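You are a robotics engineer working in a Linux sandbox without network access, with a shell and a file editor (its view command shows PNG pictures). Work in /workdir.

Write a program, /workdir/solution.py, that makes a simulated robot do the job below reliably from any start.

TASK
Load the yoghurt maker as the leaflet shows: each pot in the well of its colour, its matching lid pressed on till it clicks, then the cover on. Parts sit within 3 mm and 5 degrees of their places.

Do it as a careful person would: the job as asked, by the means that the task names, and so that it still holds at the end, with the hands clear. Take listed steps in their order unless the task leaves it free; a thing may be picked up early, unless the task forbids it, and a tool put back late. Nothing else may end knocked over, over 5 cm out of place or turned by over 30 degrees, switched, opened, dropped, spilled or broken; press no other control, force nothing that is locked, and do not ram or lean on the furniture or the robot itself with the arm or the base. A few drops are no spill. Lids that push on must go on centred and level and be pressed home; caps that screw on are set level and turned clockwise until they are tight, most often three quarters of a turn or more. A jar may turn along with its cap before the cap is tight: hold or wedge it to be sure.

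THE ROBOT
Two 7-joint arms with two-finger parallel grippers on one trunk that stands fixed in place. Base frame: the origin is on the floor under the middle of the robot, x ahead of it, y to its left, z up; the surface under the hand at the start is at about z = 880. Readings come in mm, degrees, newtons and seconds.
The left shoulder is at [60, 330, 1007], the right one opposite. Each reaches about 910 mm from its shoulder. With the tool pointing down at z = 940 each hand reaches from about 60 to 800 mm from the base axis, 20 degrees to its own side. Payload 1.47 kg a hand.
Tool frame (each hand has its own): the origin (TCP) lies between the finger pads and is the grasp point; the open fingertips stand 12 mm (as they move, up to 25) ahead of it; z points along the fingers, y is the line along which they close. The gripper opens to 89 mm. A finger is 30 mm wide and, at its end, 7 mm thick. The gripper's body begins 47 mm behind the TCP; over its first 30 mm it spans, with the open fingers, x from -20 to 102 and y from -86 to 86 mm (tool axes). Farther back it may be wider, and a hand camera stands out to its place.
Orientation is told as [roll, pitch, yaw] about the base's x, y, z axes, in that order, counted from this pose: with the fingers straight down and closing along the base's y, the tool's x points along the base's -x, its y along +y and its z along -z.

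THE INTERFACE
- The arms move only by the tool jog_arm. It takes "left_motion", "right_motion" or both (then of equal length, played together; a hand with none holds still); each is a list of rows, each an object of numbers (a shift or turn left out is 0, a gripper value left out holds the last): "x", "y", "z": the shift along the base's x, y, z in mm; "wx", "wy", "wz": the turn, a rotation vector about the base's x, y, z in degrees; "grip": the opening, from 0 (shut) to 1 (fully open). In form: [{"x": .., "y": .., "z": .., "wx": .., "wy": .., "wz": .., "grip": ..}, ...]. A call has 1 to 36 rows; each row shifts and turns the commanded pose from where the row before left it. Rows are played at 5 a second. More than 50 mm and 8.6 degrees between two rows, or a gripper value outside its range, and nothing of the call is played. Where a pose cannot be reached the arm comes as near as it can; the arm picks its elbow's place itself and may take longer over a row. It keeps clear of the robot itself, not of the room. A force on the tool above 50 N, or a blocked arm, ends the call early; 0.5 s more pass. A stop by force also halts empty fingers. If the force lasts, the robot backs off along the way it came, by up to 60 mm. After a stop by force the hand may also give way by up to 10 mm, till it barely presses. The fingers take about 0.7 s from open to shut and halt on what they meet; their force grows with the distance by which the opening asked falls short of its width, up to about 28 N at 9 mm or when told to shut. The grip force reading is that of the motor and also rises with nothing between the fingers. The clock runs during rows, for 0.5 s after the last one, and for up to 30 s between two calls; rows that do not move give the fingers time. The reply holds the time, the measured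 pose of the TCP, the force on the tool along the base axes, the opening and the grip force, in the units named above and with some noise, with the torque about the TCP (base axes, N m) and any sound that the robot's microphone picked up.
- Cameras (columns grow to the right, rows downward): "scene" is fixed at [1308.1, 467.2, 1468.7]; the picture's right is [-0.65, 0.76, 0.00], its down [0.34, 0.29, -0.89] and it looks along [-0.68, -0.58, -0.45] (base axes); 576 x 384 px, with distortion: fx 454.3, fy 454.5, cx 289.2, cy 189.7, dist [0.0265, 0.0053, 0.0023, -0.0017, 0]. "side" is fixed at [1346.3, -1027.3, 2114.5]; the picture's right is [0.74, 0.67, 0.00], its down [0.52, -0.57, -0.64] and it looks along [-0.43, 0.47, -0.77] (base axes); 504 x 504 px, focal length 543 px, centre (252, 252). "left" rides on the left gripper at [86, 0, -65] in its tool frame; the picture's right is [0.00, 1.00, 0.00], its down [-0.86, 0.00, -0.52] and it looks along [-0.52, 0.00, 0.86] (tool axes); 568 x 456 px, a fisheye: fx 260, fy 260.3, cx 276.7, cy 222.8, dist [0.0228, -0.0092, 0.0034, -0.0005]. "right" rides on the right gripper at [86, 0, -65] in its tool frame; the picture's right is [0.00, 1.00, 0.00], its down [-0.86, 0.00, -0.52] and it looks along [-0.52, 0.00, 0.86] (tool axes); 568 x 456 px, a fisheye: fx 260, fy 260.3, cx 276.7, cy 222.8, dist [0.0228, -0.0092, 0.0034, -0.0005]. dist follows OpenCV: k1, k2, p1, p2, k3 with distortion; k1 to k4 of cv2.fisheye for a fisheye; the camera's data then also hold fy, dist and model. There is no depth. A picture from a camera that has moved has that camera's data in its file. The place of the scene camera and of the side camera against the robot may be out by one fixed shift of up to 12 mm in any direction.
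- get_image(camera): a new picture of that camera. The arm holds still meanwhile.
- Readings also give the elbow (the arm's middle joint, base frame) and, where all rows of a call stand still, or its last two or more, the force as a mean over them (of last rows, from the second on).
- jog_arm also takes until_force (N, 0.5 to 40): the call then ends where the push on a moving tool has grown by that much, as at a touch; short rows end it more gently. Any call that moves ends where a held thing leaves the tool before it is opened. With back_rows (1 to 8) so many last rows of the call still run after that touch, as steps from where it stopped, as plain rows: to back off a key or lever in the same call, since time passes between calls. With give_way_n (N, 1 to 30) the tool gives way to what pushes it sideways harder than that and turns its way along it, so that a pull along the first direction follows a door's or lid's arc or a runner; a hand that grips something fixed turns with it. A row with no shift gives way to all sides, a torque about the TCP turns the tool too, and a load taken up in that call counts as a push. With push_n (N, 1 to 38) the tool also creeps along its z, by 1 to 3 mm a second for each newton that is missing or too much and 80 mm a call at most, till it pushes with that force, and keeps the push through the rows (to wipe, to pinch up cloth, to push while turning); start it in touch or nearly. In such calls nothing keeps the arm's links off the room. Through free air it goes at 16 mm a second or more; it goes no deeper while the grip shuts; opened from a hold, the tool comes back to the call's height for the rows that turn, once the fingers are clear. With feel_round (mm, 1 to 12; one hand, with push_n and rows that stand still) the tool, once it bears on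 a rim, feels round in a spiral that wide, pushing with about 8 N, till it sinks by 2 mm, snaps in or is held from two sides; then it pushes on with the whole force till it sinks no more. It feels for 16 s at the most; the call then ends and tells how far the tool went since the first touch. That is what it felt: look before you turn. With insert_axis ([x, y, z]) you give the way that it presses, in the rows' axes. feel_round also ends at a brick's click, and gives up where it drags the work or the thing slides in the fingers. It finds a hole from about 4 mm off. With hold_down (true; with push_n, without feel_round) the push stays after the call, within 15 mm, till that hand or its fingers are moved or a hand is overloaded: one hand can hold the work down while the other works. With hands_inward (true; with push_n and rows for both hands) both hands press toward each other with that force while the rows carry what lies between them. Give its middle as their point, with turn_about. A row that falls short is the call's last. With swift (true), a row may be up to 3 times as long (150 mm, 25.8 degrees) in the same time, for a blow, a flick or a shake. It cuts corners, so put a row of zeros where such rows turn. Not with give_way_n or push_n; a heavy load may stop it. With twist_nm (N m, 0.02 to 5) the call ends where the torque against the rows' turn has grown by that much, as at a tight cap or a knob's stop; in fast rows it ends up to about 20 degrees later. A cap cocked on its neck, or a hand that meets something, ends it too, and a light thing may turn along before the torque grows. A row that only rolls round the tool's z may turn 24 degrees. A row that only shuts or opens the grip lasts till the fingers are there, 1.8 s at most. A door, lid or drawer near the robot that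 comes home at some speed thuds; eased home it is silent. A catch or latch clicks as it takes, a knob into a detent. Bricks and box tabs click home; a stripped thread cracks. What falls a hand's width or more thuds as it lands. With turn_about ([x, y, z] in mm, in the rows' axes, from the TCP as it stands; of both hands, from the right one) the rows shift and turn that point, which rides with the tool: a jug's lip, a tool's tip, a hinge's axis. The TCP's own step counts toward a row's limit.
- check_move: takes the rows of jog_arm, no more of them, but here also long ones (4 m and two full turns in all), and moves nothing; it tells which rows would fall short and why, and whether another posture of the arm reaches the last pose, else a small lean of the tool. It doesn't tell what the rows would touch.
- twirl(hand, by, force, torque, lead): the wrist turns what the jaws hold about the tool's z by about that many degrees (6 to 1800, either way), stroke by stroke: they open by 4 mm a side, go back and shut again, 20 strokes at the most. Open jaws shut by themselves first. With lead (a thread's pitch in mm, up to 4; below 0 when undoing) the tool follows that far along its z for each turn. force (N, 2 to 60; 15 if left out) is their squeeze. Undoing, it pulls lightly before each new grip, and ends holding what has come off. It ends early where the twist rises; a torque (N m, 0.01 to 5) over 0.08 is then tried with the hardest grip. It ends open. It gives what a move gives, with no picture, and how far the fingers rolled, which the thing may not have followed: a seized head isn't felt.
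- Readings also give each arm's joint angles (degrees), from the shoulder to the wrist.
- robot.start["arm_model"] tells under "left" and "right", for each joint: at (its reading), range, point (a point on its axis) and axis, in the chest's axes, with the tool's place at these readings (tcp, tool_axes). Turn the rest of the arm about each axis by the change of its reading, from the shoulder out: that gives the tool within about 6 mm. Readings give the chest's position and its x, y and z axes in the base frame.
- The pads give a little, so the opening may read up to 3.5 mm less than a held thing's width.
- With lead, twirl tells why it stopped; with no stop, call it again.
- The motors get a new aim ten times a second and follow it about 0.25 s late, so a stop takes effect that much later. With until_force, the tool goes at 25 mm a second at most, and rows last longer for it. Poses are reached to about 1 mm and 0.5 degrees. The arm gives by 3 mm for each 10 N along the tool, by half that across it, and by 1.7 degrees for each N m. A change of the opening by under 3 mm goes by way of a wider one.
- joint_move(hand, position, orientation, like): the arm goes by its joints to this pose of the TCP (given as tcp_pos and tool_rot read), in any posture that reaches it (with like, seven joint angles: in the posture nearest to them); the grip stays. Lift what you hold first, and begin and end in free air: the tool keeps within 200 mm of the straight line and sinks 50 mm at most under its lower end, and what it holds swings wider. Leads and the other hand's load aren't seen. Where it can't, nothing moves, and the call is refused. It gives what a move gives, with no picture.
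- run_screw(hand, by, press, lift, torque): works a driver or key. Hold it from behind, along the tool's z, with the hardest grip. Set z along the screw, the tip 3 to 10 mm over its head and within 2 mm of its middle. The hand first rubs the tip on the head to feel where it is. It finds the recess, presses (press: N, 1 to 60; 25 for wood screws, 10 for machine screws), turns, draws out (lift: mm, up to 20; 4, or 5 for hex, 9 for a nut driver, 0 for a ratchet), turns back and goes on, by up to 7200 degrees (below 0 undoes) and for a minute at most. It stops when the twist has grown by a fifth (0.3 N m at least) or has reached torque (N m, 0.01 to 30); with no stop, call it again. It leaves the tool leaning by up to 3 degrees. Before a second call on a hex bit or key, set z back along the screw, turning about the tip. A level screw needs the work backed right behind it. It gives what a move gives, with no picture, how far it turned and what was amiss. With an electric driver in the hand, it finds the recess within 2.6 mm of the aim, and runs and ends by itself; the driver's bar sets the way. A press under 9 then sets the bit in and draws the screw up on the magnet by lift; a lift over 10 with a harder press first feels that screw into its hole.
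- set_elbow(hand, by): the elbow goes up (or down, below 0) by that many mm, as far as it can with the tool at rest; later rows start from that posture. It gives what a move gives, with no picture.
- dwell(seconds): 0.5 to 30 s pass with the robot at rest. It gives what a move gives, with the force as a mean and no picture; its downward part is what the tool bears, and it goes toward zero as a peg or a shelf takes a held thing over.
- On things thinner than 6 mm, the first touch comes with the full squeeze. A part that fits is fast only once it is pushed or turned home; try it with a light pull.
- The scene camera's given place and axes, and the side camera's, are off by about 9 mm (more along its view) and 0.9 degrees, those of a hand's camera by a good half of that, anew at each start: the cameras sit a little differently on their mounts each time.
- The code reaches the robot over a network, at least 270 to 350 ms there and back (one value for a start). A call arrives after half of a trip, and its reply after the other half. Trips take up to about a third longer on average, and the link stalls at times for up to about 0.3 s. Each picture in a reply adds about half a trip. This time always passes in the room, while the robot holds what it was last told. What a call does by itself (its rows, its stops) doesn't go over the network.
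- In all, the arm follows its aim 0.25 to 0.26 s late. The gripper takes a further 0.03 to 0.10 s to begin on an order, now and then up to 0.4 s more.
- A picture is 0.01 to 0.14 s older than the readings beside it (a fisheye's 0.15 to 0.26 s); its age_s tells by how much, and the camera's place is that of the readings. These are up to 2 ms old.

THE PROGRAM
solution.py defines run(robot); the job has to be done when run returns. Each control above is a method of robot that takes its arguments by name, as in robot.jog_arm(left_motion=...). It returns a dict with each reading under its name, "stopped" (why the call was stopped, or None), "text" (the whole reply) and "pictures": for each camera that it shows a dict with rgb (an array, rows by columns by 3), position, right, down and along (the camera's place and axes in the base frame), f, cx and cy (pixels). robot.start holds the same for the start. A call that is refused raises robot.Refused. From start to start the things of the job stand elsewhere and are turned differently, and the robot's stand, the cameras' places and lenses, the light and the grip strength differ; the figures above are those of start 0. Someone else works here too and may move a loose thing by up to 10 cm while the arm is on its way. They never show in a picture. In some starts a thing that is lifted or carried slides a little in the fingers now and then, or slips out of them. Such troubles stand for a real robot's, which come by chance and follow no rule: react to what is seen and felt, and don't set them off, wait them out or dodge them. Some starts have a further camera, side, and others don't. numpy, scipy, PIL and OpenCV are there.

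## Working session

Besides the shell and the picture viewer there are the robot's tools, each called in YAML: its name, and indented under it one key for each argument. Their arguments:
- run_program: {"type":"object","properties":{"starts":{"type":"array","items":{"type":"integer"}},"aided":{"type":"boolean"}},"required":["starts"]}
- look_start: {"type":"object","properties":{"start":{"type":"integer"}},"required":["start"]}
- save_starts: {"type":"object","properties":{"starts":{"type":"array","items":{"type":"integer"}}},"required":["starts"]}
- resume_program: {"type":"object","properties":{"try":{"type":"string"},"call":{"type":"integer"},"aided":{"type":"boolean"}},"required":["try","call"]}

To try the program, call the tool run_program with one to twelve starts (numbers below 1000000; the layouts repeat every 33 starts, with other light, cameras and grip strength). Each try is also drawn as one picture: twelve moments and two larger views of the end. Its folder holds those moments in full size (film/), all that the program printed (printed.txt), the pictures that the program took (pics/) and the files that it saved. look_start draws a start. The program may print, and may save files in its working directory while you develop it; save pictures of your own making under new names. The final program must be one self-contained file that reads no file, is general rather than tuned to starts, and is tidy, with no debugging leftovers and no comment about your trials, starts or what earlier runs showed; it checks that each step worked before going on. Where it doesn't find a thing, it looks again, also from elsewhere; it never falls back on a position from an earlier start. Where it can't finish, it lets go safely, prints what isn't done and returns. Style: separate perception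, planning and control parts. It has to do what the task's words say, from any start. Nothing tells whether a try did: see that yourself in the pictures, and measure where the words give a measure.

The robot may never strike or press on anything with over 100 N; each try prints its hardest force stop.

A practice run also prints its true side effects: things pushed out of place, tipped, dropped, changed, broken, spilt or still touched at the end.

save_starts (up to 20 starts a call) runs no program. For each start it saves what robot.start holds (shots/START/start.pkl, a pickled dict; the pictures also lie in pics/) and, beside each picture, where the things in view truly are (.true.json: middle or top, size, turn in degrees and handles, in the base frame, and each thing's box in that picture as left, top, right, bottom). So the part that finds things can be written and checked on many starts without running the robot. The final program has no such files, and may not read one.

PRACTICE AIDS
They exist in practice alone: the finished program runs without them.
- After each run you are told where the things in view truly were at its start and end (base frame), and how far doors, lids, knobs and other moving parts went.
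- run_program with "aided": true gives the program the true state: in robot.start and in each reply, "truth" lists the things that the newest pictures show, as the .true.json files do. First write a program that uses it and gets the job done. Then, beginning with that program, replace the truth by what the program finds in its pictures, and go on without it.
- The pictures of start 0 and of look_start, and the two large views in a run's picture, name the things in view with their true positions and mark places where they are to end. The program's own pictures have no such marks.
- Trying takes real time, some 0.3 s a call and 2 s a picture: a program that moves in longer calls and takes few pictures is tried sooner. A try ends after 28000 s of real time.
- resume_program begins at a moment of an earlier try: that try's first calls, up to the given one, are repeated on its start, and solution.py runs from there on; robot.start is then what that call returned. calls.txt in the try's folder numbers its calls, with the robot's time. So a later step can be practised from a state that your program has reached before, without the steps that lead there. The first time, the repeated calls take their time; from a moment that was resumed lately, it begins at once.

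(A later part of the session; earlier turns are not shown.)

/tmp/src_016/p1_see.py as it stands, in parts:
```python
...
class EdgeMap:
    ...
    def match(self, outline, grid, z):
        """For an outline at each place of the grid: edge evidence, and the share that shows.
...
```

run_program:
  starts: [74,75,76,77,78,79]
  aided: true

```text
start 74: the program ran to its end; ended at 750 s after 312 calls; force stops 0; side effects: none; picture: runs/016_start74/film.png
truly, at the start (base frame, mm): yoghurt maker middle [605.0, -230.0, 905.0], turned -90.0 degrees; plain yoghurt pot middle [697.0, 39.0, 925.0], turned -92.0 degrees; strawberry yoghurt pot middle [606.0, 33.0, 925.0], turned -70.0 degrees; lemon yoghurt pot middle [697.0, 211.0, 925.0], turned -110.0 degrees; pistachio yoghurt pot middle [574.0, 166.0, 925.0], turned 101.0 degrees; blueberry yoghurt pot middle [697.0, -47.0, 925.0], turned -83.0 degrees; chocolate yoghurt pot middle [697.0, 125.0, 925.0], turned -101.0 degrees; yoghurt maker cover middle [597.0, -476.0, 927.0], turned -89.0 degrees; white pot lid middle [345.0, 66.0, 888.0], turned -170.0 degrees; red pot lid middle [523.0, -47.0, 897.0], turned 90.0 degrees; yellow pot lid middle [610.0, -47.0, 897.0], turned 90.0 degrees; green pot lid middle [345.0, 208.0, 888.0], turned 159.0 degrees; blue pot lid middle [372.0, -80.0, 888.0], turned 65.0 degrees; brown pot lid middle [523.0, 39.0, 897.0], turned 90.0 degrees; yoghurt pot board middle [610.0, 82.0, 884.0], turned -90.0 degrees; lever middle [662.0, 370.0, 1069.0], turned to 0.1 degrees (shut 0.0, open 85.0)
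truly, at the end (base frame, mm): yoghurt maker middle [605.0, -230.0, 905.0], turned -90.0 degrees; plain yoghurt pot middle [618.0, -309.0, 945.0], turned 32.0 degrees; strawberry yoghurt pot middle [671.0, -265.0, 940.0], turned -113.0 degrees; lemon yoghurt pot middle [671.0, -193.0, 940.0], turned 164.0 degrees; pistachio yoghurt pot middle [574.0, 166.0, 925.0], turned 101.0 degrees; blueberry yoghurt pot middle [697.0, -47.0, 925.0], turned -83.0 degrees; chocolate yoghurt pot middle [697.0, 125.0, 925.0], turned -101.0 degrees; yoghurt maker cover middle [597.0, -476.0, 927.0], turned -89.0 degrees; white pot lid middle [345.0, 66.0, 888.0], turned -170.0 degrees; red pot lid middle [523.0, -47.0, 897.0], turned 90.0 degrees; yellow pot lid middle [610.0, -47.0, 897.0], turned 90.0 degrees; green pot lid middle [345.0, 208.0, 888.0], turned 159.0 degrees; blue pot lid middle [372.0, -80.0, 888.0], turned 65.0 degrees; brown pot lid middle [523.0, 39.0, 897.0], turned 90.0 degrees; walnut middle [507.0, 502.0, 903.0], turned -54.0 degrees; nut bowl middle [520.0, 510.0, 901.0], turned 90.0 degrees
truly, parts that move: lever turns from 0 (shut) to 85 (open) degrees: 0.1 at the start, 0.1 to 0.1 on the way, 0.1 at the end; switch turns from -7 (shut) to 7 (open) degrees: -7 at the start, -7 to -7 on the way, -7 at the end; second upper bench drawer from the left slides from 0 (shut) to 405 (open) mm: 0 at the start, 0 to 0 on the way, 0 at the end; sandwich press switch turns from -7 (shut) to 7 (open) degrees: -7 at the start, -7 to -7 on the way, -7 at the end; third upper bench drawer from the left slides from 0 (shut) to 405 (open) mm: 0 at the start, 0 to 0 on the way, 0 at the end; reamer turns from 0 (shut) to 90 (open) degrees: 0 at the start, 0 to 0 on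 the way, 0 at the end
faults {'white pot': 'near8', 'cover': 'mid'}
drop white pot near8 [-6.  5. 68.]
white pot: it slipped out of the fingers; looking again
Stopped: the white pot is lost or cannot be gripped where it is.
Not in place: white pot, brown pot, blue pot, green pot, yellow lid, red lid, white lid, brown lid, blue lid, green lid, cover.
real 2057 cpu 566 MB 350

start 75: the program ran to its end; ended at 908 s after 415 calls; force stops 0; side effects: none; picture: runs/016_start75/film.png
truly, at the start (base frame, mm): yoghurt maker middle [605.0, -230.0, 905.0], turned -90.0 degrees; plain yoghurt pot middle [666.0, -40.0, 925.0], turned 116.0 degrees; strawberry yoghurt pot middle [610.0, 125.0, 925.0], turned -65.0 degrees; lemon yoghurt pot middle [697.0, 211.0, 925.0], turned -110.0 degrees; pistachio yoghurt pot middle [610.0, 211.0, 925.0], turned -74.0 degrees; blueberry yoghurt pot middle [437.0, -122.0, 916.0], turned 179.0 degrees; chocolate yoghurt pot middle [697.0, 125.0, 925.0], turned -101.0 degrees; yoghurt maker cover middle [606.0, -482.0, 927.0], turned -97.0 degrees; white pot lid middle [487.0, 181.0, 897.0], turned -32.0 degrees; red pot lid middle [535.0, -64.0, 897.0], turned 15.0 degrees; yellow pot lid middle [388.0, -23.0, 888.0], turned -46.0 degrees; green pot lid middle [426.0, 69.0, 888.0], turned -171.0 degrees; blue pot lid middle [610.0, 39.0, 897.0], turned 90.0 degrees; brown pot lid middle [515.0, 23.0, 897.0], turned -173.0 degrees; lever middle [662.0, 370.0, 1069.0], turned to 0.1 degrees (shut 0.0, open 85.0); yoghurt pot board middle [610.0, 82.0, 884.0], turned -90.0 degrees
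truly, at the end (base frame, mm): yoghurt maker middle [605.0, -230.0, 905.0], turned -90.0 degrees; plain yoghurt pot middle [609.0, -302.0, 940.0], turned 18.0 degrees; strawberry yoghurt pot middle [671.0, -266.0, 940.0], turned -174.0 degrees; lemon yoghurt pot middle [671.0, -194.0, 940.0], turned 156.0 degrees; pistachio yoghurt pot middle [608.0, -158.0, 940.0], turned 163.0 degrees; blueberry yoghurt pot middle [546.0, -193.0, 940.0], turned 123.0 degrees; chocolate yoghurt pot middle [545.0, -266.0, 940.0], turned 167.0 degrees; yoghurt maker cover middle [608.0, -230.0, 971.0], turned -1.0 degrees; white pot lid middle [609.0, -302.0, 973.0], turned 152.0 degrees; red pot lid middle [671.0, -266.0, 973.0], turned -98.0 degrees; yellow pot lid middle [671.0, -194.0, 973.0], turned -97.0 degrees; green pot lid middle [608.0, -158.0, 973.0], turned 171.0 degrees; blue pot lid middle [546.0, -193.0, 973.0], turned -12.0 degrees; brown pot lid middle [545.0, -266.0, 973.0], turned 142.0 degrees; walnut middle [508.0, 502.0, 903.0], turned -54.0 degrees; nut bowl middle [520.0, 510.0, 901.0], turned 90.0 degrees
truly, parts that move: lever turns from 0 (shut) to 85 (open) degrees: 0.1 at the start, 0.1 to 0.1 on the way, 0.1 at the end; switch turns from -7 (shut) to 7 (open) degrees: -7 at the start, -7 to -7 on the way, -7 at the end; sandwich press switch turns from -7 (shut) to 7 (open) degrees: -7 at the start, -7 to -7 on the way, -7 at the end; second upper bench drawer from the left slides from 0 (shut) to 405 (open) mm: 0 at the start, 0 to 0 on the way, 0 at the end; reamer turns from 0 (shut) to 90 (open) degrees: 0 at the start, 0 to 0 on the way, 0 at the end; third upper bench drawer from the left slides from 0 (shut) to 405 (open) mm: 0 at the start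, 0 to 0 on the way, 0 at the end
faults {'blue pot': 'near70', 'cover': 'near25'}
drop blue pot near70 [-59.  40.  67.]
blue pot: it slipped out of the fingers; looking again
drop cover near25 [  0. -26.  66.]
cover: it slipped out of the fingers; looking again
The yoghurt maker is loaded and covered.
real 2102 cpu 267 MB 378

start 76: the program ran to its end; ended at 1657 s after 696 calls; force stops 0; side effects: none; picture: runs/016_start76/film.png
truly, at the start (base frame, mm): yoghurt maker middle [660.0, -174.0, 905.0], turned -89.0 degrees; plain yoghurt pot middle [741.0, 134.0, 925.0], turned -112.0 degrees; strawberry yoghurt pot middle [426.0, 17.0, 916.0], turned -162.0 degrees; lemon yoghurt pot middle [747.0, 261.0, 925.0], turned -110.0 degrees; pistachio yoghurt pot middle [660.0, 261.0, 925.0], turned -74.0 degrees; blueberry yoghurt pot middle [740.0, 25.0, 925.0], turned -54.0 degrees; chocolate yoghurt pot middle [646.0, 181.0, 925.0], turned -93.0 degrees; yoghurt maker cover middle [652.0, -425.0, 927.0], turned -83.0 degrees; white pot lid middle [544.0, 291.0, 896.0], turned -164.0 degrees; red pot lid middle [573.0, 3.0, 897.0], turned 90.0 degrees; yellow pot lid middle [660.0, 3.0, 897.0], turned 90.0 degrees; green pot lid middle [573.0, 175.0, 897.0], turned 90.0 degrees; blue pot lid middle [660.0, 89.0, 897.0], turned 90.0 degrees; brown pot lid middle [427.0, 120.0, 888.0], turned 106.0 degrees; walnut middle [558.0, 552.0, 903.0], turned -54.0 degrees; walnut middle [571.0, 575.0, 902.0], turned -178.0 degrees
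truly, at the end (base frame, mm): yoghurt maker middle [660.0, -174.0, 905.0], turned -89.0 degrees; plain yoghurt pot middle [665.0, -246.0, 940.0], turned 101.0 degrees; strawberry yoghurt pot middle [726.0, -208.0, 940.0], turned 61.0 degrees; lemon yoghurt pot middle [723.0, -136.0, 940.0], turned -176.0 degrees; pistachio yoghurt pot middle [661.0, -103.0, 940.0], turned 173.0 degrees; blueberry yoghurt pot middle [600.0, -140.0, 940.0], turned -91.0 degrees; chocolate yoghurt pot middle [602.0, -213.0, 940.0], turned -101.0 degrees; yoghurt maker cover middle [652.0, -425.0, 927.0], turned -83.0 degrees; white pot lid middle [665.0, -246.0, 973.0], turned -100.0 degrees; red pot lid middle [726.0, -208.0, 973.0], turned -37.0 degrees; yellow pot lid middle [717.0, -100.0, 954.0], turned -171.0 degrees; green pot lid middle [573.0, 175.0, 897.0], turned 90.0 degrees; blue pot lid middle [660.0, 89.0, 897.0], turned 90.0 degrees; brown pot lid middle [427.0, 120.0, 888.0], turned 106.0 degrees; walnut middle [558.0, 552.0, 903.0], turned -54.0 degrees; nut bowl middle [570.0, 560.0, 901.0], turned 90.0 degrees
truly, parts that move: switch turns from -7 (shut) to 7 (open) degrees: -7 at the start, -7 to -7 on the way, -7 at the end; lever turns from 0 (shut) to 85 (open) degrees: 0.1 at the start, 0.1 to 0.1 on the way, 0.1 at the end; second upper bench drawer from the left slides from 0 (shut) to 405 (open) mm: 0 at the start, 0 to 0 on the way, 0 at the end; sandwich press switch turns from -7 (shut) to 7 (open) degrees: -7 at the start, -7 to -7 on the way, -7 at the end; third upper bench drawer from the left slides from 0 (shut) to 405 (open) mm: 0 at the start, 0 to 0 on the way, 0 at the end; second lower bench drawer from the left slides from 0 (shut) to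 405 (open) mm: 0 at the start, 0 to 0 on the way, 0 at the end; reamer turns from 0 (shut) to 90 (open) degrees: 0 at the start, 0 to 0 on the way, 0 at the end
faults {'brown pot': 'near45', 'yellow lid': 'near8'}
drop brown pot near45 [-37.  22.  81.]
brown pot: it slipped out of the fingers; looking again
drop yellow lid near8 [-4.  6. 26.]
yellow lid: it slipped out of the fingers; looking again
white lid: the fingers did not get round it; looking again
yellow lid: the fingers did not get round it; looking again
yellow lid: it is not where it was; looking again
Stopped: the yellow lid is lost or cannot be gripped where it is.
Not in place: yellow lid, brown lid, blue lid, green lid, cover.
real 3617 cpu 897 MB 376

start 77: the program ran to its end; ended at 923 s after 422 calls; force stops 0; side effects: none; picture: runs/016_start77/film.png
truly, at the start (base frame, mm): yoghurt maker middle [609.0, -238.0, 905.0], turned -89.0 degrees; plain yoghurt pot middle [697.0, 39.0, 925.0], turned -92.0 degrees; strawberry yoghurt pot middle [611.0, 181.0, 925.0], turned 17.0 degrees; lemon yoghurt pot middle [697.0, 211.0, 925.0], turned -110.0 degrees; pistachio yoghurt pot middle [523.0, 232.0, 925.0], turned -115.0 degrees; blueberry yoghurt pot middle [697.0, -47.0, 925.0], turned -83.0 degrees; chocolate yoghurt pot middle [697.0, 125.0, 925.0], turned -101.0 degrees; yoghurt maker cover middle [586.0, -490.0, 927.0], turned -88.0 degrees; white pot lid middle [392.0, 168.0, 888.0], turned -140.0 degrees; red pot lid middle [612.0, -64.0, 897.0], turned -36.0 degrees; yellow pot lid middle [423.0, -188.0, 888.0], turned -153.0 degrees; green pot lid middle [523.0, 125.0, 897.0], turned 90.0 degrees; blue pot lid middle [581.0, 28.0, 897.0], turned -17.0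 degrees; brown pot lid middle [342.0, -83.0, 888.0], turned 93.0 degrees; vent key middle [608.0, 605.0, 982.0], slid to -0.0 (shut 0.0, open 2.0); walnut middle [507.0, 502.0, 903.0], turned -54.0 degrees
truly, at the end (base frame, mm): yoghurt maker middle [609.0, -238.0, 905.0], turned -89.0 degrees; plain yoghurt pot middle [613.0, -309.0, 940.0], turned 8.0 degrees; strawberry yoghurt pot middle [675.0, -273.0, 940.0], turned -117.0 degrees; lemon yoghurt pot middle [674.0, -201.0, 940.0], turned 154.0 degrees; pistachio yoghurt pot middle [611.0, -165.0, 940.0], turned 113.0 degrees; blueberry yoghurt pot middle [549.0, -203.0, 940.0], turned 169.0 degrees; chocolate yoghurt pot middle [551.0, -274.0, 940.0], turned 164.0 degrees; yoghurt maker cover middle [612.0, -239.0, 971.0], turned -61.0 degrees; white pot lid middle [613.0, -309.0, 973.0], turned 37.0 degrees; red pot lid middle [675.0, -273.0, 973.0], turned -121.0 degrees; yellow pot lid middle [674.0, -201.0, 973.0], turned 180.0 degrees; green pot lid middle [611.0, -165.0, 973.0], turned 74.0 degrees; blue pot lid middle [549.0, -203.0, 973.0], turned -118.0 degrees; brown pot lid middle [551.0, -274.0, 973.0], turned 43.0 degrees; walnut middle [507.0, 502.0, 903.0], turned -54.0 degrees; nut bowl middle [520.0, 510.0, 901.0], turned 90.0 degrees
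truly, parts that move: vent key slides from 0 (shut) to 2 (open) mm: -0 at the start, -0 to -0 on the way, -0 at the end; switch turns from -7 (shut) to 7 (open) degrees: -7 at the start, -7 to -7 on the way, -7 at the end; lever turns from 0 (shut) to 85 (open) degrees: 0.1 at the start, 0.1 to 0.1 on the way, 0.1 at the end; sandwich press switch turns from -7 (shut) to 7 (open) degrees: -7 at the start, -7 to -7 on the way, -7 at the end; second upper bench drawer from the left slides from 0 (shut) to 405 (open) mm: 0 at the start, 0 to 0 on the way, 0 at the end; reamer turns from 0 (shut) to 90 (open) degrees: 0 at the start, 0 to 0 on the way, 0 at the end; third upper bench drawer from the left slides from 0 (shut) to 405 (open) mm: 0 at the start, 0 to 0 on the way, 0 at the end
faults {'red pot': 'near10', 'cover': 'offset'}
drop red pot near10 [-8.  9. 81.]
red pot: it slipped out of the fingers; looking again
The yoghurt maker is loaded and covered.
real 2374 cpu 292 MB 341

start 78: the program ran to its end; ended at 936 s after 411 calls; force stops 0; side effects: none; picture: runs/016_start78/film.png
truly, at the start (base frame, mm): yoghurt maker middle [605.0, -180.0, 905.0], turned -90.0 degrees; plain yoghurt pot middle [697.0, 89.0, 925.0], turned -92.0 degrees; strawberry yoghurt pot middle [459.0, 5.0, 921.0], turned -172.0 degrees; lemon yoghurt pot middle [615.0, 175.0, 925.0], turned -100.0 degrees; pistachio yoghurt pot middle [683.0, 282.0, 925.0], turned 34.0 degrees; blueberry yoghurt pot middle [697.0, 3.0, 925.0], turned -83.0 degrees; chocolate yoghurt pot middle [697.0, 175.0, 925.0], turned -101.0 degrees; yoghurt maker cover middle [566.0, -429.0, 927.0], turned -87.0 degrees; white pot lid middle [523.0, 261.0, 897.0], turned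 90.0 degrees; red pot lid middle [412.0, 144.0, 888.0], turned -41.0 degrees; yellow pot lid middle [610.0, 3.0, 897.0], turned 90.0 degrees; green pot lid middle [528.0, 186.0, 897.0], turned -85.0 degrees; blue pot lid middle [610.0, 89.0, 897.0], turned 90.0 degrees; brown pot lid middle [523.0, 89.0, 897.0], turned 90.0 degrees; yoghurt pot board middle [610.0, 132.0, 884.0], turned -90.0 degrees; lever middle [662.0, 420.0, 1069.0], turned to 0.1 degrees (shut 0.0, open 85.0)
truly, at the end (base frame, mm): yoghurt maker middle [605.0, -180.0, 905.0], turned -90.0 degrees; plain yoghurt pot middle [607.0, -252.0, 940.0], turned 28.0 degrees; strawberry yoghurt pot middle [670.0, -215.0, 940.0], turned 144.0 degrees; lemon yoghurt pot middle [671.0, -145.0, 940.0], turned -97.0 degrees; pistachio yoghurt pot middle [613.0, -147.0, 952.0], turned 19.0 degrees; blueberry yoghurt pot middle [546.0, -145.0, 940.0], turned -40.0 degrees; chocolate yoghurt pot middle [546.0, -216.0, 940.0], turned 145.0 degrees; yoghurt maker cover middle [566.0, -429.0, 927.0], turned -87.0 degrees; white pot lid middle [523.0, 261.0, 897.0], turned 90.0 degrees; red pot lid middle [412.0, 144.0, 888.0], turned -41.0 degrees; yellow pot lid middle [610.0, 3.0, 897.0], turned 90.0 degrees; green pot lid middle [528.0, 186.0, 897.0], turned -85.0 degrees; blue pot lid middle [610.0, 89.0, 897.0], turned 90.0 degrees; brown pot lid middle [523.0, 89.0, 897.0], turned 90.0 degrees; lever middle [662.0, 420.0, 1069.0], turned to 0.1 degrees (shut 0.0, open 85.0); walnut middle [507.0, 552.0, 903.0], turned -54.0 degrees
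truly, parts that move: lever turns from 0 (shut) to 85 (open) degrees: 0.1 at the start, 0.1 to 0.1 on the way, 0.1 at the end; switch turns from -7 (shut) to 7 (open) degrees: -7 at the start, -7 to -7 on the way, -7 at the end; sandwich press switch turns from -7 (shut) to 7 (open) degrees: -7 at the start, -7 to -7 on the way, -7 at the end; second upper bench drawer from the left slides from 0 (shut) to 405 (open) mm: 0 at the start, 0 to 0 on the way, 0 at the end; reamer turns from 0 (shut) to 90 (open) degrees: 0 at the start, 0 to 0 on the way, 0 at the end
faults {'green pot': 'near12', 'cover': 'near100'}
yellow pot: it slipped out of the fingers; looking again
drop green pot near12 [ 0. 13. 66.]
green pot: it slipped out of the fingers; looking again
blue pot: the fingers did not get round it; looking again
brown pot: it does not show where it was let go; looking again
Stopped: the green pot is lost or cannot be gripped where it is.
Not in place: green pot, yellow lid, red lid, white lid, brown lid, blue lid, green lid, cover.
real 2371 cpu 503 MB 345

start 79: the program ran to its end; ended at 1028 s after 470 calls; force stops 0; side effects: none; picture: runs/016_start79/film.png
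truly, at the start (base frame, mm): yoghurt maker middle [564.0, -244.0, 905.0], turned 93.0 degrees; plain yoghurt pot middle [697.0, 39.0, 925.0], turned -92.0 degrees; strawberry yoghurt pot middle [596.0, 158.0, 925.0], turned -174.0 degrees; lemon yoghurt pot middle [692.0, 233.0, 925.0], turned 74.0 degrees; pistachio yoghurt pot middle [361.0, -15.0, 916.0], turned -136.0 degrees; blueberry yoghurt pot middle [697.0, -47.0, 925.0], turned -83.0 degrees; chocolate yoghurt pot middle [697.0, 125.0, 925.0], turned -101.0 degrees; yoghurt maker cover middle [550.0, -497.0, 927.0], turned -175.0 degrees; white pot lid middle [495.0, 245.0, 895.0], turned 162.0 degrees; red pot lid middle [471.0, -52.0, 895.0], turned -171.0 degrees; yellow pot lid middle [610.0, -47.0, 897.0], turned 90.0 degrees; green pot lid middle [523.0, 125.0, 897.0], turned 90.0 degrees; blue pot lid middle [606.0, 47.0, 897.0], turned 120.0 degrees; brown pot lid middle [523.0, 39.0, 897.0], turned 90.0 degrees; yoghurt pot board middle [610.0, 82.0, 884.0], turned -90.0 degrees; lever middle [662.0, 370.0, 1069.0], turned to 0.1 degrees (shut 0.0, open 85.0)
truly, at the end (base frame, mm): yoghurt maker middle [564.0, -244.0, 905.0], turned 93.0 degrees; plain yoghurt pot middle [558.0, -172.0, 940.0], turned 95.0 degrees; strawberry yoghurt pot middle [498.0, -212.0, 940.0], turned 153.0 degrees; lemon yoghurt pot middle [502.0, -282.0, 940.0], turned -30.0 degrees; pistachio yoghurt pot middle [565.0, -314.0, 940.0], turned 51.0 degrees; blueberry yoghurt pot middle [626.0, -276.0, 940.0], turned -119.0 degrees; chocolate yoghurt pot middle [620.0, -205.0, 940.0], turned -173.0 degrees; yoghurt maker cover middle [561.0, -244.0, 971.0], turned -73.0 degrees; white pot lid middle [558.0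, -172.0, 973.0], turned 23.0 degrees; red pot lid middle [498.0, -212.0, 973.0], turned 95.0 degrees; yellow pot lid middle [502.0, -282.0, 973.0], turned 57.0 degrees; green pot lid middle [565.0, -314.0, 973.0], turned -82.0 degrees; blue pot lid middle [626.0, -276.0, 973.0], turned -3.0 degrees; brown pot lid middle [620.0, -205.0, 973.0], turned 46.0 degrees; walnut middle [507.0, 502.0, 903.0], turned -54.0 degrees; nut bowl middle [520.0, 510.0, 901.0], turned 90.0 degrees
truly, parts that move: lever turns from 0 (shut) to 85 (open) degrees: 0.1 at the start, 0.1 to 0.1 on the way, 0.1 at the end; sandwich press switch turns from -7 (shut) to 7 (open) degrees: -7 at the start, -7 to -7 on the way, -7 at the end; second upper bench drawer from the left slides from 0 (shut) to 405 (open) mm: 0 at the start, 0 to 0 on the way, 0 at the end; switch turns from -7 (shut) to 7 (open) degrees: -7 at the start, -7 to -7 on the way, -7 at the end; third upper bench drawer from the left slides from 0 (shut) to 405 (open) mm: 0 at the start, 0 to 0 on the way, 0 at the end; reamer turns from 0 (shut) to 90 (open) degrees: 0 at the start, 0 to 0 on the way, 0 at the end
faults {'yellow pot': 'near8', 'cover': 'near15'}
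drop yellow pot near8 [-6.  5. 81.]
yellow pot: it slipped out of the fingers; looking again
drop cover near15 [ -1. -15.  68.]
cover: it slipped out of the fingers; looking again
The yoghurt maker is loaded and covered.
real 2615 cpu 395 MB 383
```

```bash
cd /workdir; echo 74; grep  "white pot\|strays" runs/016_start74/fits.txt | tail -18 | cut -c1-130; echo 78; grep "green pot\|strays\|brown pot" runs/016_start78/fits.txt | grep -v "^     brown" | tail -32 | cut -c1-130; echo 79;  grep "yellow pot" runs/016_start79/fits.txt | sed -n 8,30p | cut -c1-130;  echo 77;  grep "red pot" runs/016_start77/fits.txt | sed -n 5,22p | cut -c1-130; grep "seat cover" runs/016_start77/fits.txt
```

```text
74
101 plan white pot right cost 0.5 pitch 0 
105 sight white pot OK q 0.82 d [-1.3 -0.4 -0. ] tilt 0.0/0 err [-0.1  0.1  1.3] col 1.4
110  hand white pot OK q 0.91 d [0.2 0.2 0.8] tilt 0.3/0 err [-0.4  0.7  1.6] 
     white pot: MISSING 
     white pot: MISSING 
     white pot: MISSING 
177 strays 
     white pot: MISSINGFalse 
     white pot: MISSING 
     white pot: MISSING 
     white pot: MISSING 
246 strays 
     white pot: MISSINGFalse 
     white pot: MISSING 
     white pot: MISSING 
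     white pot: MISSING 
311 strays 
     white pot: MISSINGFalse 
78
155  hand green pot OK q 0.92 d [0.4 1.5 0.1] tilt 0.8/0 err [0.3 0.9 1.3] 
     green pot: MISSING 
     green pot: MISSING 
     green pot: MISSING 
223 strays 
     green pot: tilt 89.1/89 err [-1.2 -0.1  0.8]False 
223 plan green pot left cost inf pitch 0 
     green pot: tilt 89.6/89 err [-0.4  0.1  0.4] 
253 plan green pot left cost inf pitch 0 
269 plan green pot left cost inf pitch 0 
269 plan brown pot left cost 4.2 pitch -8 spot
271 sight brown pot OK q 0.78 d [ 1.  -0.3 -0. ] tilt 0.0/0 err [0.2 1.  1.1] col 0.2
276  hand brown pot OK q 0.88 d [0.  0.8 0.8] tilt 0.5/0 err [0.6 1.5 1.9] 
278  hand brown pot OK q 0.97 d [-0.1  0.  -4.1] tilt 0.2/0 err [1.2 0.7 1.2] 
283 sight brown pot OK q 0.72 d [-0.8 -0.4 -0. ] tilt 0.0/0 err [0.2 0.6 1.2] col 0.1
283 plan green pot left cost inf pitch 0 
283 plan brown pot right cost 2.7 pitch 0 
287 sight brown pot OK q 0.72 d [-1.2 -0.6 -0. ] tilt 0.0/0 err [-1.   0.   1.2] col 2.5
292  hand brown pot OK q 1.00 d [ 0.5 -0.2  0.7] tilt 0.4/0 err [ 0.3 -0.2  1.4] 
294  hand brown pot OK q 0.88 d [-0.1 -0.2 -0.1] tilt 0.2/0 err [-0.   0.6  1. ] 
297   seat brown pot True off [0.4 0.2 0.2] False
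300 sight brown pot NONE q 0.89 d [ 0.7  0.1 -0. ] tilt 0.0/0 err [-0.   0.4  1.1] col 4.2
     green pot: tilt 89.4/89 err [-0.6  0.1  0.7] 
     green pot: tilt 89.2/89 err [-0.6  0.   0.7] 
     green pot: tilt 89.2/89 err [-0.8 -0.1  0.8] 
362 strays 
     green pot: tilt 89.2/89 err [-0.8 -0.1  0.8]False 
362 plan green pot left cost inf pitch 0 
     green pot: tilt 89.3/89 err [-1.1 -0.2  0.9] 
386 plan green pot left cost inf pitch 0 
     green pot: tilt 89.2/89 err [-0.9 -0.2  0.8] 
410 plan green pot left cost inf pitch 0 
79
107 sight yellow pot OK q 0.93 d [ 0.9  0.  -0. ] tilt 0.0/0 err [ 0.7 -0.4  0.9] col 2.5
112  hand yellow pot OK q 0.96 d [-0.6  0.1  0.5] tilt 0.3/0 err [ 0.2 -0.7  0.9] 
     yellow pot: MISSING 
     yellow pot: MISSING 
     yellow pot: MISSING 
     yellow pot: tilt 54.4/55 err [-0.1 -0.7  0.5]False 
177 plan yellow pot right cost 3.9 pitch -20 spot
179 sight yellow pot OK q 0.93 d [-0.1  0.5  0.1] tilt 54.5/55 err [-0.2 -0.3  0.6] col 0.1
184  hand yellow pot OK q 0.94 d [ 0.  -0.  -0.1] tilt 54.8/55 err [-0.4 -0.3  1.4] 
187  hand yellow pot OK q 0.95 d [ 0.1 -0.1 -0.1] tilt 0.2/0 err [ 0.6 -1.1  1.1] 
192 sight yellow pot OK q 0.92 d [ 0.4  0.3 -0.1] tilt 0.0/0 err [ 0.4 -0.7  0.8] col 0.3
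192 plan yellow pot right cost 0.4 pitch 0 
194 sight yellow pot OK q 0.92 d [ 0.1 -0.1 -0. ] tilt 0.0/0 err [ 0.5 -0.9  0.8] col 2.5
199  hand yellow pot OK q 0.92 d [-0.2 -0.   0.3] tilt 0.2/0 err [ 0.1 -0.6  0.9] 
201  hand yellow pot OK q 0.89 d [ 0.2 -0.1 -0.1] tilt 0.2/0 err [-0.3 -0.4  0.8] 
204   seat yellow pot True off [ 0.6  0.9 -0.2] False
207 sight yellow pot OK q 0.89 d [-0.   0.3  0.1] tilt 0.0/0 err [-0.4 -0.3  0.9] col 0.7
     yellow pot: tilt 0.0/0 err [-0.3 -0.5  0.9]True 
77
82  hand red pot OK q 0.97 d [-0.  0.  0.] tilt 0.1/1 err [ 1.  -1.2  2.3] 
87 sight red pot OK q 0.89 d [ 0.3 -0.3  0. ] tilt 0.0/0 err [ 1.3 -0.3  1. ] col 0.6
87 plan red pot right cost 0.7 pitch 0 
90 sight red pot OK q 0.87 d [-1.1  0.6 -0.1] tilt 0.0/0 err [0.2 0.3 0.9] col 0.3
95  hand red pot OK q 0.93 d [-0.5  0.  -0.4] tilt 0.5/0 err [0.1 0.5 0.6] 
     red pot: MISSING 
     red pot: MISSING 
     red pot: MISSING 
     red pot: tilt 50.0/50 err [0.4 0.1 0.7]False 
160 plan red pot right cost 9.0 pitch -36 spot
162 sight red pot OK q 0.92 d [ 0.2 -0.2 -0.1] tilt 49.8/50 err [ 0.5 -0.   0.6] col 0.4
167  hand red pot OK q 0.80 d [ 0.3  0.1 -0.4] tilt 48.9/50 err [0.7 0.3 0.9] 
169  hand red pot OK q 0.76 d [ 0.5 -0.1  0.2] tilt 0.6/1 err [ 0.3 -0.1  0.9] 
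174 sight red pot OK q 0.90 d [ 0.3  1.1 -0.2] tilt 0.0/0 err [0.3 0.1 0.8] col 0.5
174 plan red pot right cost 0.6 pitch 0 
176 sight red pot OK q 0.83 d [ 0.1  0.  -0.1] tilt 0.0/0 err [0.4 0.1 0.7] col 0.4
181  hand red pot OK q 0.92 d [ 0.5  0.4 -0.1] tilt 0.1/0 err [0.3 0.4 1. ] 
183  hand red pot OK q 0.84 d [0.1 0.  0. ] tilt 0.1/0 err [0.6 0.8 0.8] 
411   seat cover False off [2.4 3.1 5.8] False
418   seat cover True off [ 2.1 -0.  -1.2] False
```

```bash
cd /workdir; python3 - <<'EOF'
import glob,re
rows=[]
for f in sorted(glob.glob('runs/01[3-6]_*/fits.txt')):
    for l in open(f):
        m=re.match(r'(\d+) (sight| hand) (.*?) (OK|NONE) q (\S+) d \[(.*?)\] tilt (\S+)/(\S+) err \[(.*?)\].*?(col (\S+))?\s*$',l)
        if m: rows.append((f.split('/')[1],int(m[1]),m[2].strip(),m[3],m[4],float(m[5]),[float(x) for x in m[9].split()],float(m[11]) if m[11] else None,m[7],m[8]))
S=[r for r in rows if r[2]=='sight']; H=[r for r in rows if r[2]=='hand']
print(len(S),len(H))
print('NONE:'); [print('  ',r) for r in rows if r[4]=='NONE']
print('high col'); [print('  ',r) for r in S if r[4]=='OK' and r[7]>1.6 and r[7]!=2.5]
print('low q'); [print('  ',r) for r in rows if r[4]=='OK' and r[5]<0.55]
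print('big err'); [print('  ',r) for r in rows if r[4]=='OK' and (r[6][0]**2+r[6][1]**2>2.9**2 or abs(r[6][2]-1.3)>3)]
EOF
```

```text
919 982
NONE:
   ('013_start49', 252, 'sight', 'blue lid', 'NONE', 0.21, [-66.1, -20.0, 1.9], 6.6, '0.0', '0')
   ('013_start54', 202, 'sight', 'brown pot', 'NONE', 0.23, [-4.8, 64.5, 1.1], 2.4, '0.0', '0')
   ('013_start55', 244, 'sight', 'brown pot', 'NONE', 0.34, [-12.7, 66.3, 1.7], 3.8, '0.0', '0')
   ('015_start70', 163, 'sight', 'yellow pot', 'NONE', 0.21, [-15.0, 0.7, 1.3], 0.3, '0.0', '0')
   ('016_start76', 511, 'sight', 'yellow lid', 'NONE', 0.41, [3.8, -33.5, -2.1], 0.9, '32.4', '91')
   ('016_start78', 300, 'sight', 'brown pot', 'NONE', 0.89, [-0.0, 0.4, 1.1], 4.2, '0.0', '0')
high col
   ('013_start50', 104, 'sight', 'white pot', 'OK', 0.89, [1.1, -0.6, 1.6], 2.4, '0.0', '0')
   ('013_start51', 191, 'sight', 'brown pot', 'OK', 0.81, [-0.7, 1.2, 1.2], 1.9, '0.0', '0')
   ('013_start57', 287, 'sight', 'brown lid', 'OK', 0.96, [0.5, 0.2, 1.3], 2.4, '0.0', '0')
   ('014_start58', 202, 'sight', 'white pot', 'OK', 0.84, [0.8, 0.6, 1.8], 2.1, '0.0', '0')
   ('014_start61', 114, 'sight', 'white pot', 'OK', 0.81, [1.2, -0.1, 2.0], 1.9, '0.0', '0')
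   ('014_start62', 286, 'sight', 'brown pot', 'OK', 0.83, [0.4, 0.6, 1.1], 2.6, '0.0', '0')
   ('014_start64', 193, 'sight', 'white pot', 'OK', 0.77, [-0.1, -0.6, 1.5], 2.3, '0.0', '0')
   ('015_start68', 69, 'sight', 'white pot', 'OK', 0.83, [-0.4, 0.9, 1.2], 1.7, '0.0', '0')
   ('015_start69', 345, 'sight', 'brown lid', 'OK', 0.94, [0.6, -1.0, 1.6], 2.2, '0.0', '0')
   ('015_start72', 307, 'sight', 'brown pot', 'OK', 0.77, [1.3, -0.8, 1.6], 2.2, '0.0', '0')
   ('015_start72', 420, 'sight', 'brown lid', 'OK', 0.87, [1.1, 0.1, 1.8], 2.4, '0.0', '0')
   ('016_start76', 282, 'sight', 'brown pot', 'OK', 0.75, [0.0, 0.3, 0.7], 2.4, '0.0', '0')
   ('016_start77', 222, 'sight', 'white pot', 'OK', 0.78, [1.0, -0.1, 0.9], 1.7, '0.0', '0')
   ('016_start79', 241, 'sight', 'brown pot', 'OK', 0.87, [0.6, -0.7, 0.8], 2.0, '0.0', '0')
low q
   ('013_start53', 358, 'hand', 'green lid', 'OK', 0.48, [8.4, 3.8, 55.4], None, '0.1', '0')
   ('013_start55', 304, 'hand', 'red lid', 'OK', 0.45, [25.8, -6.0, 54.4], None, '8.1', '0')
   ('016_start76', 372, 'sight', 'white lid', 'OK', 0.47, [-0.0, -0.7, -0.2], 0.1, '27.7', '15')
   ('016_start76', 443, 'sight', 'yellow lid', 'OK', 0.53, [9.5, -37.8, -2.6], 1.1, '33.2', '91')
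big err
   ('013_start53', 358, 'hand', 'green lid', 'OK', 0.48, [8.4, 3.8, 55.4], None, '0.1', '0')
   ('013_start55', 304, 'hand', 'red lid', 'OK', 0.45, [25.8, -6.0, 54.4], None, '8.1', '0')
   ('013_start56', 249, 'sight', 'blue lid', 'OK', 0.58, [2.9, 0.3, 1.7], 0.1, '8.1', '16')
   ('014_start64', 314, 'hand', 'white lid', 'OK', 0.64, [-3.4, -0.5, -4.0], None, '7.0', '6')
   ('014_start64', 330, 'hand', 'green lid', 'OK', 0.66, [3.5, 0.7, 4.9], None, '2.5', '13')
   ('014_start64', 332, 'hand', 'green lid', 'OK', 0.74, [-3.2, -0.8, -1.6], None, '15.7', '13')
   ('015_start67', 292, 'sight', 'brown pot', 'OK', 0.65, [-5.3, -0.2, -1.0], 0.1, '85.1', '90')
   ('015_start68', 47, 'hand', 'white pot', 'OK', 0.88, [3.0, 0.3, 0.9], None, '0.2', '1')
   ('015_start69', 215, 'sight', 'green pot', 'OK', 0.68, [-5.9, -0.5, 0.1], 0.3, '85.4', '90')
   ('015_start69', 217, 'sight', 'green pot', 'OK', 0.72, [-4.2, -2.1, -0.1], 0.2, '84.6', '90')
   ('015_start69', 222, 'hand', 'green pot', 'OK', 0.67, [6.5, 10.7, -0.0], None, '88.4', '90')
   ('015_start69', 224, 'hand', 'green pot', 'OK', 0.61, [2.8, -1.2, -12.5], None, '0.3', '2')
   ('015_start69', 252, 'hand', 'brown pot', 'OK', 0.89, [1.2, 0.9, 7.3], None, '1.8', '0')
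   ('015_start69', 255, 'hand', 'brown pot', 'OK', 0.89, [-2.2, 1.1, 7.9], None, '0.6', '1')
   ('015_start70', 136, 'hand', 'yellow pot', 'OK', 0.57, [-3.4, -0.9, 2.6], None, '91.1', '90')
   ('015_start70', 154, 'hand', 'yellow pot', 'OK', 0.69, [4.2, -0.2, 9.9], None, '87.2', '90')
   ('015_start70', 156, 'hand', 'yellow pot', 'OK', 0.62, [-6.2, 0.3, -13.6], None, '3.8', '3')
   ('015_start70', 158, 'hand', 'yellow pot', 'OK', 0.6, [-10.4, -2.1, -14.3], None, '0.6', '0')
   ('015_start70', 400, 'sight', 'white lid', 'OK', 0.57, [3.4, -1.7, 0.9], 0.3, '12.4', '0')
   ('015_start71', 157, 'hand', 'red pot', 'OK', 0.62, [2.1, 2.2, -14.3], None, '1.4', '0')
   ('015_start71', 159, 'hand', 'red pot', 'OK', 0.62, [4.5, 3.8, -14.7], None, '0.3', '1')
   ('015_start71', 241, 'hand', 'blue pot', 'OK', 0.65, [1.7, 1.0, -2.6], None, '8.8', '29')
   ('015_start71', 306, 'sight', 'white lid', 'OK', 0.76, [-3.4, -0.2, 3.0], 0.1, '14.7', '13')
   ('016_start76', 443, 'sight', 'yellow lid', 'OK', 0.53, [9.5, -37.8, -2.6], 1.1, '33.2', '91')
```

```bash
cd /workdir && wc -l src/*.py && cat dev/mk.sh && cat src/p0_head.py
```

```text
  126 src/p0_head.py
  385 src/p1_see.py
  340 src/p2_things.py
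  299 src/p3_plan.py
  142 src/p4_move.py
  271 src/p5_job.py
 1563 total
#!/bin/bash
cd /workdir
case "$1" in
final) cat src/p*.py > solution.py;;
faults) cat src/p*.py dev/rec.py dev/faults.py > solution.py;;
*) cat src/p*.py dev/rec.py > solution.py;;
esac
python3 -m py_compile solution.py && rm -rf __pycache__; python3 -m pyflakes solution.py 2>/dev/null; wc -l solution.py
"""Load a yoghurt maker: six pots into their wells, six lids pressed on, then the cover.

Lengths are in mm, angles in degrees, forces in N; poses are in the robot's base frame.
"""
import copy
from contextlib import suppress
from dataclasses import astuple, dataclass, field, replace
from itertools import product

import cv2
import numpy as np
from scipy import ndimage
from scipy.optimize import least_squares, linear_sum_assignment
from scipy.spatial import ConvexHull
from scipy.spatial.transform import Rotation

# ======================================================================================
# The things and the robot
# ======================================================================================

LEAFLET_GROUPS = (("yellow", "red", "white"), ("brown", "blue", "green"))
COLOURS = LEAFLET_GROUPS[0] + LEAFLET_GROUPS[1]

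BENCH_GUESS = 880.0
BOARD_THICKNESS = 9.0
WORK_AREA = (220.0, 860.0, -720.0, 440.0)      # x from, x to, y from, y to
MAKER_AREA = (350.0, 780.0, -520.0, 100.0)
HANDOVER_AREA = (300.0, 460.0, -170.0, 170.0)  # both hands reach here with the fingers straight down

# The maker; heights count from the bench.
MAKER_RADIUS, RIM_INNER_RADIUS, RIM_HEIGHT = 112.0, 106.7, 50.0
DECK_HEIGHT, WELL_FLOOR_HEIGHT = 44.0, 24.0
WELL_CIRCLE, RING_RADIUS, WELL_RADIUS = 72.0, 35.3, 30.0
LID_SEAT = 61.0  # from a pot's foot to the lower edge of its closed lid

UP = np.array([0.0, 0.0, 1.0])
FINGERS_DOWN = np.diag([-1.0, 1.0, -1.0])
FULL_OPENING = 88.9


def turn(vector):
    """Rotation matrix of a rotation vector in degrees."""
    return Rotation.from_rotvec(np.array(vector, float), degrees=True).as_matrix()


def turn_vector(matrix):
    return Rotation.from_matrix(matrix).as_rotvec(degrees=True)


def heading(angle):
    """Level unit vector(s) at an angle from the base's x."""
    a = np.radians(angle)
    return np.stack([np.cos(a), np.sin(a), np.zeros_like(a)], -1)


def bearing(vector):
    return float(np.degrees(np.arctan2(vector[1], vector[0])))


def level_distance(a, b):
    return float(np.hypot(a[0] - b[0], a[1] - b[1]))


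def tilt_of(axis):
    return float(np.degrees(np.arccos(np.clip(axis[2], -1.0, 1.0))))


def tilt_to(axis):
    """The smallest rotation that takes the vertical to an axis."""
    hinge = np.cross(UP, axis)
    return turn(hinge / max(np.linalg.norm(hinge), 1e-9) * tilt_of(axis))


def fingertip_lead(gap):
    """How far the fingertips stand ahead of the TCP: the fingers swing on 55 mm links."""
    return float(np.sqrt(55.0 ** 2 - (gap / 2 - 9.0) ** 2) - 30.0)


@dataclass
class Pose:
    pos: np.ndarray
    rot: np.ndarray = field(default_factory=lambda: np.eye(3))

    def apply(self, points):
        return np.asarray(points, float) @ self.rot.T + self.pos

    def __mul__(self, other):
        return Pose(self.apply(other.pos), self.rot @ other.rot)

    def inverse(self):
        return Pose(-self.pos @ self.rot, self.rot.T)

    def shifted(self, by):
        return Pose(self.pos + by, self.rot)

    def raised(self, by):
        return self.shifted(UP * by)

    def at_height(self, z):
        return self.raised(z - self.pos[2])

    def is_near(self, other, distance, angle):
        return (np.linalg.norm(self.pos - other.pos) < distance
                and np.linalg.norm(turn_vector(self.rot @ other.rot.T)) < angle)

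    @property
    def axis(self):
        return self.rot[:, 2]


def spun(yaw):
    return Pose(np.zeros(3), turn(UP * yaw))


@dataclass(frozen=True)
class Column:
    """An upright cylinder: the room that a thing takes up."""
    x: float
    y: float
    radius: float
    bottom: float
    top: float

    def contains(self, point):
        return level_distance(point, (self.x, self.y)) < self.radius + 10.0 and self.bottom < point[2] < self.top - 8.0
```

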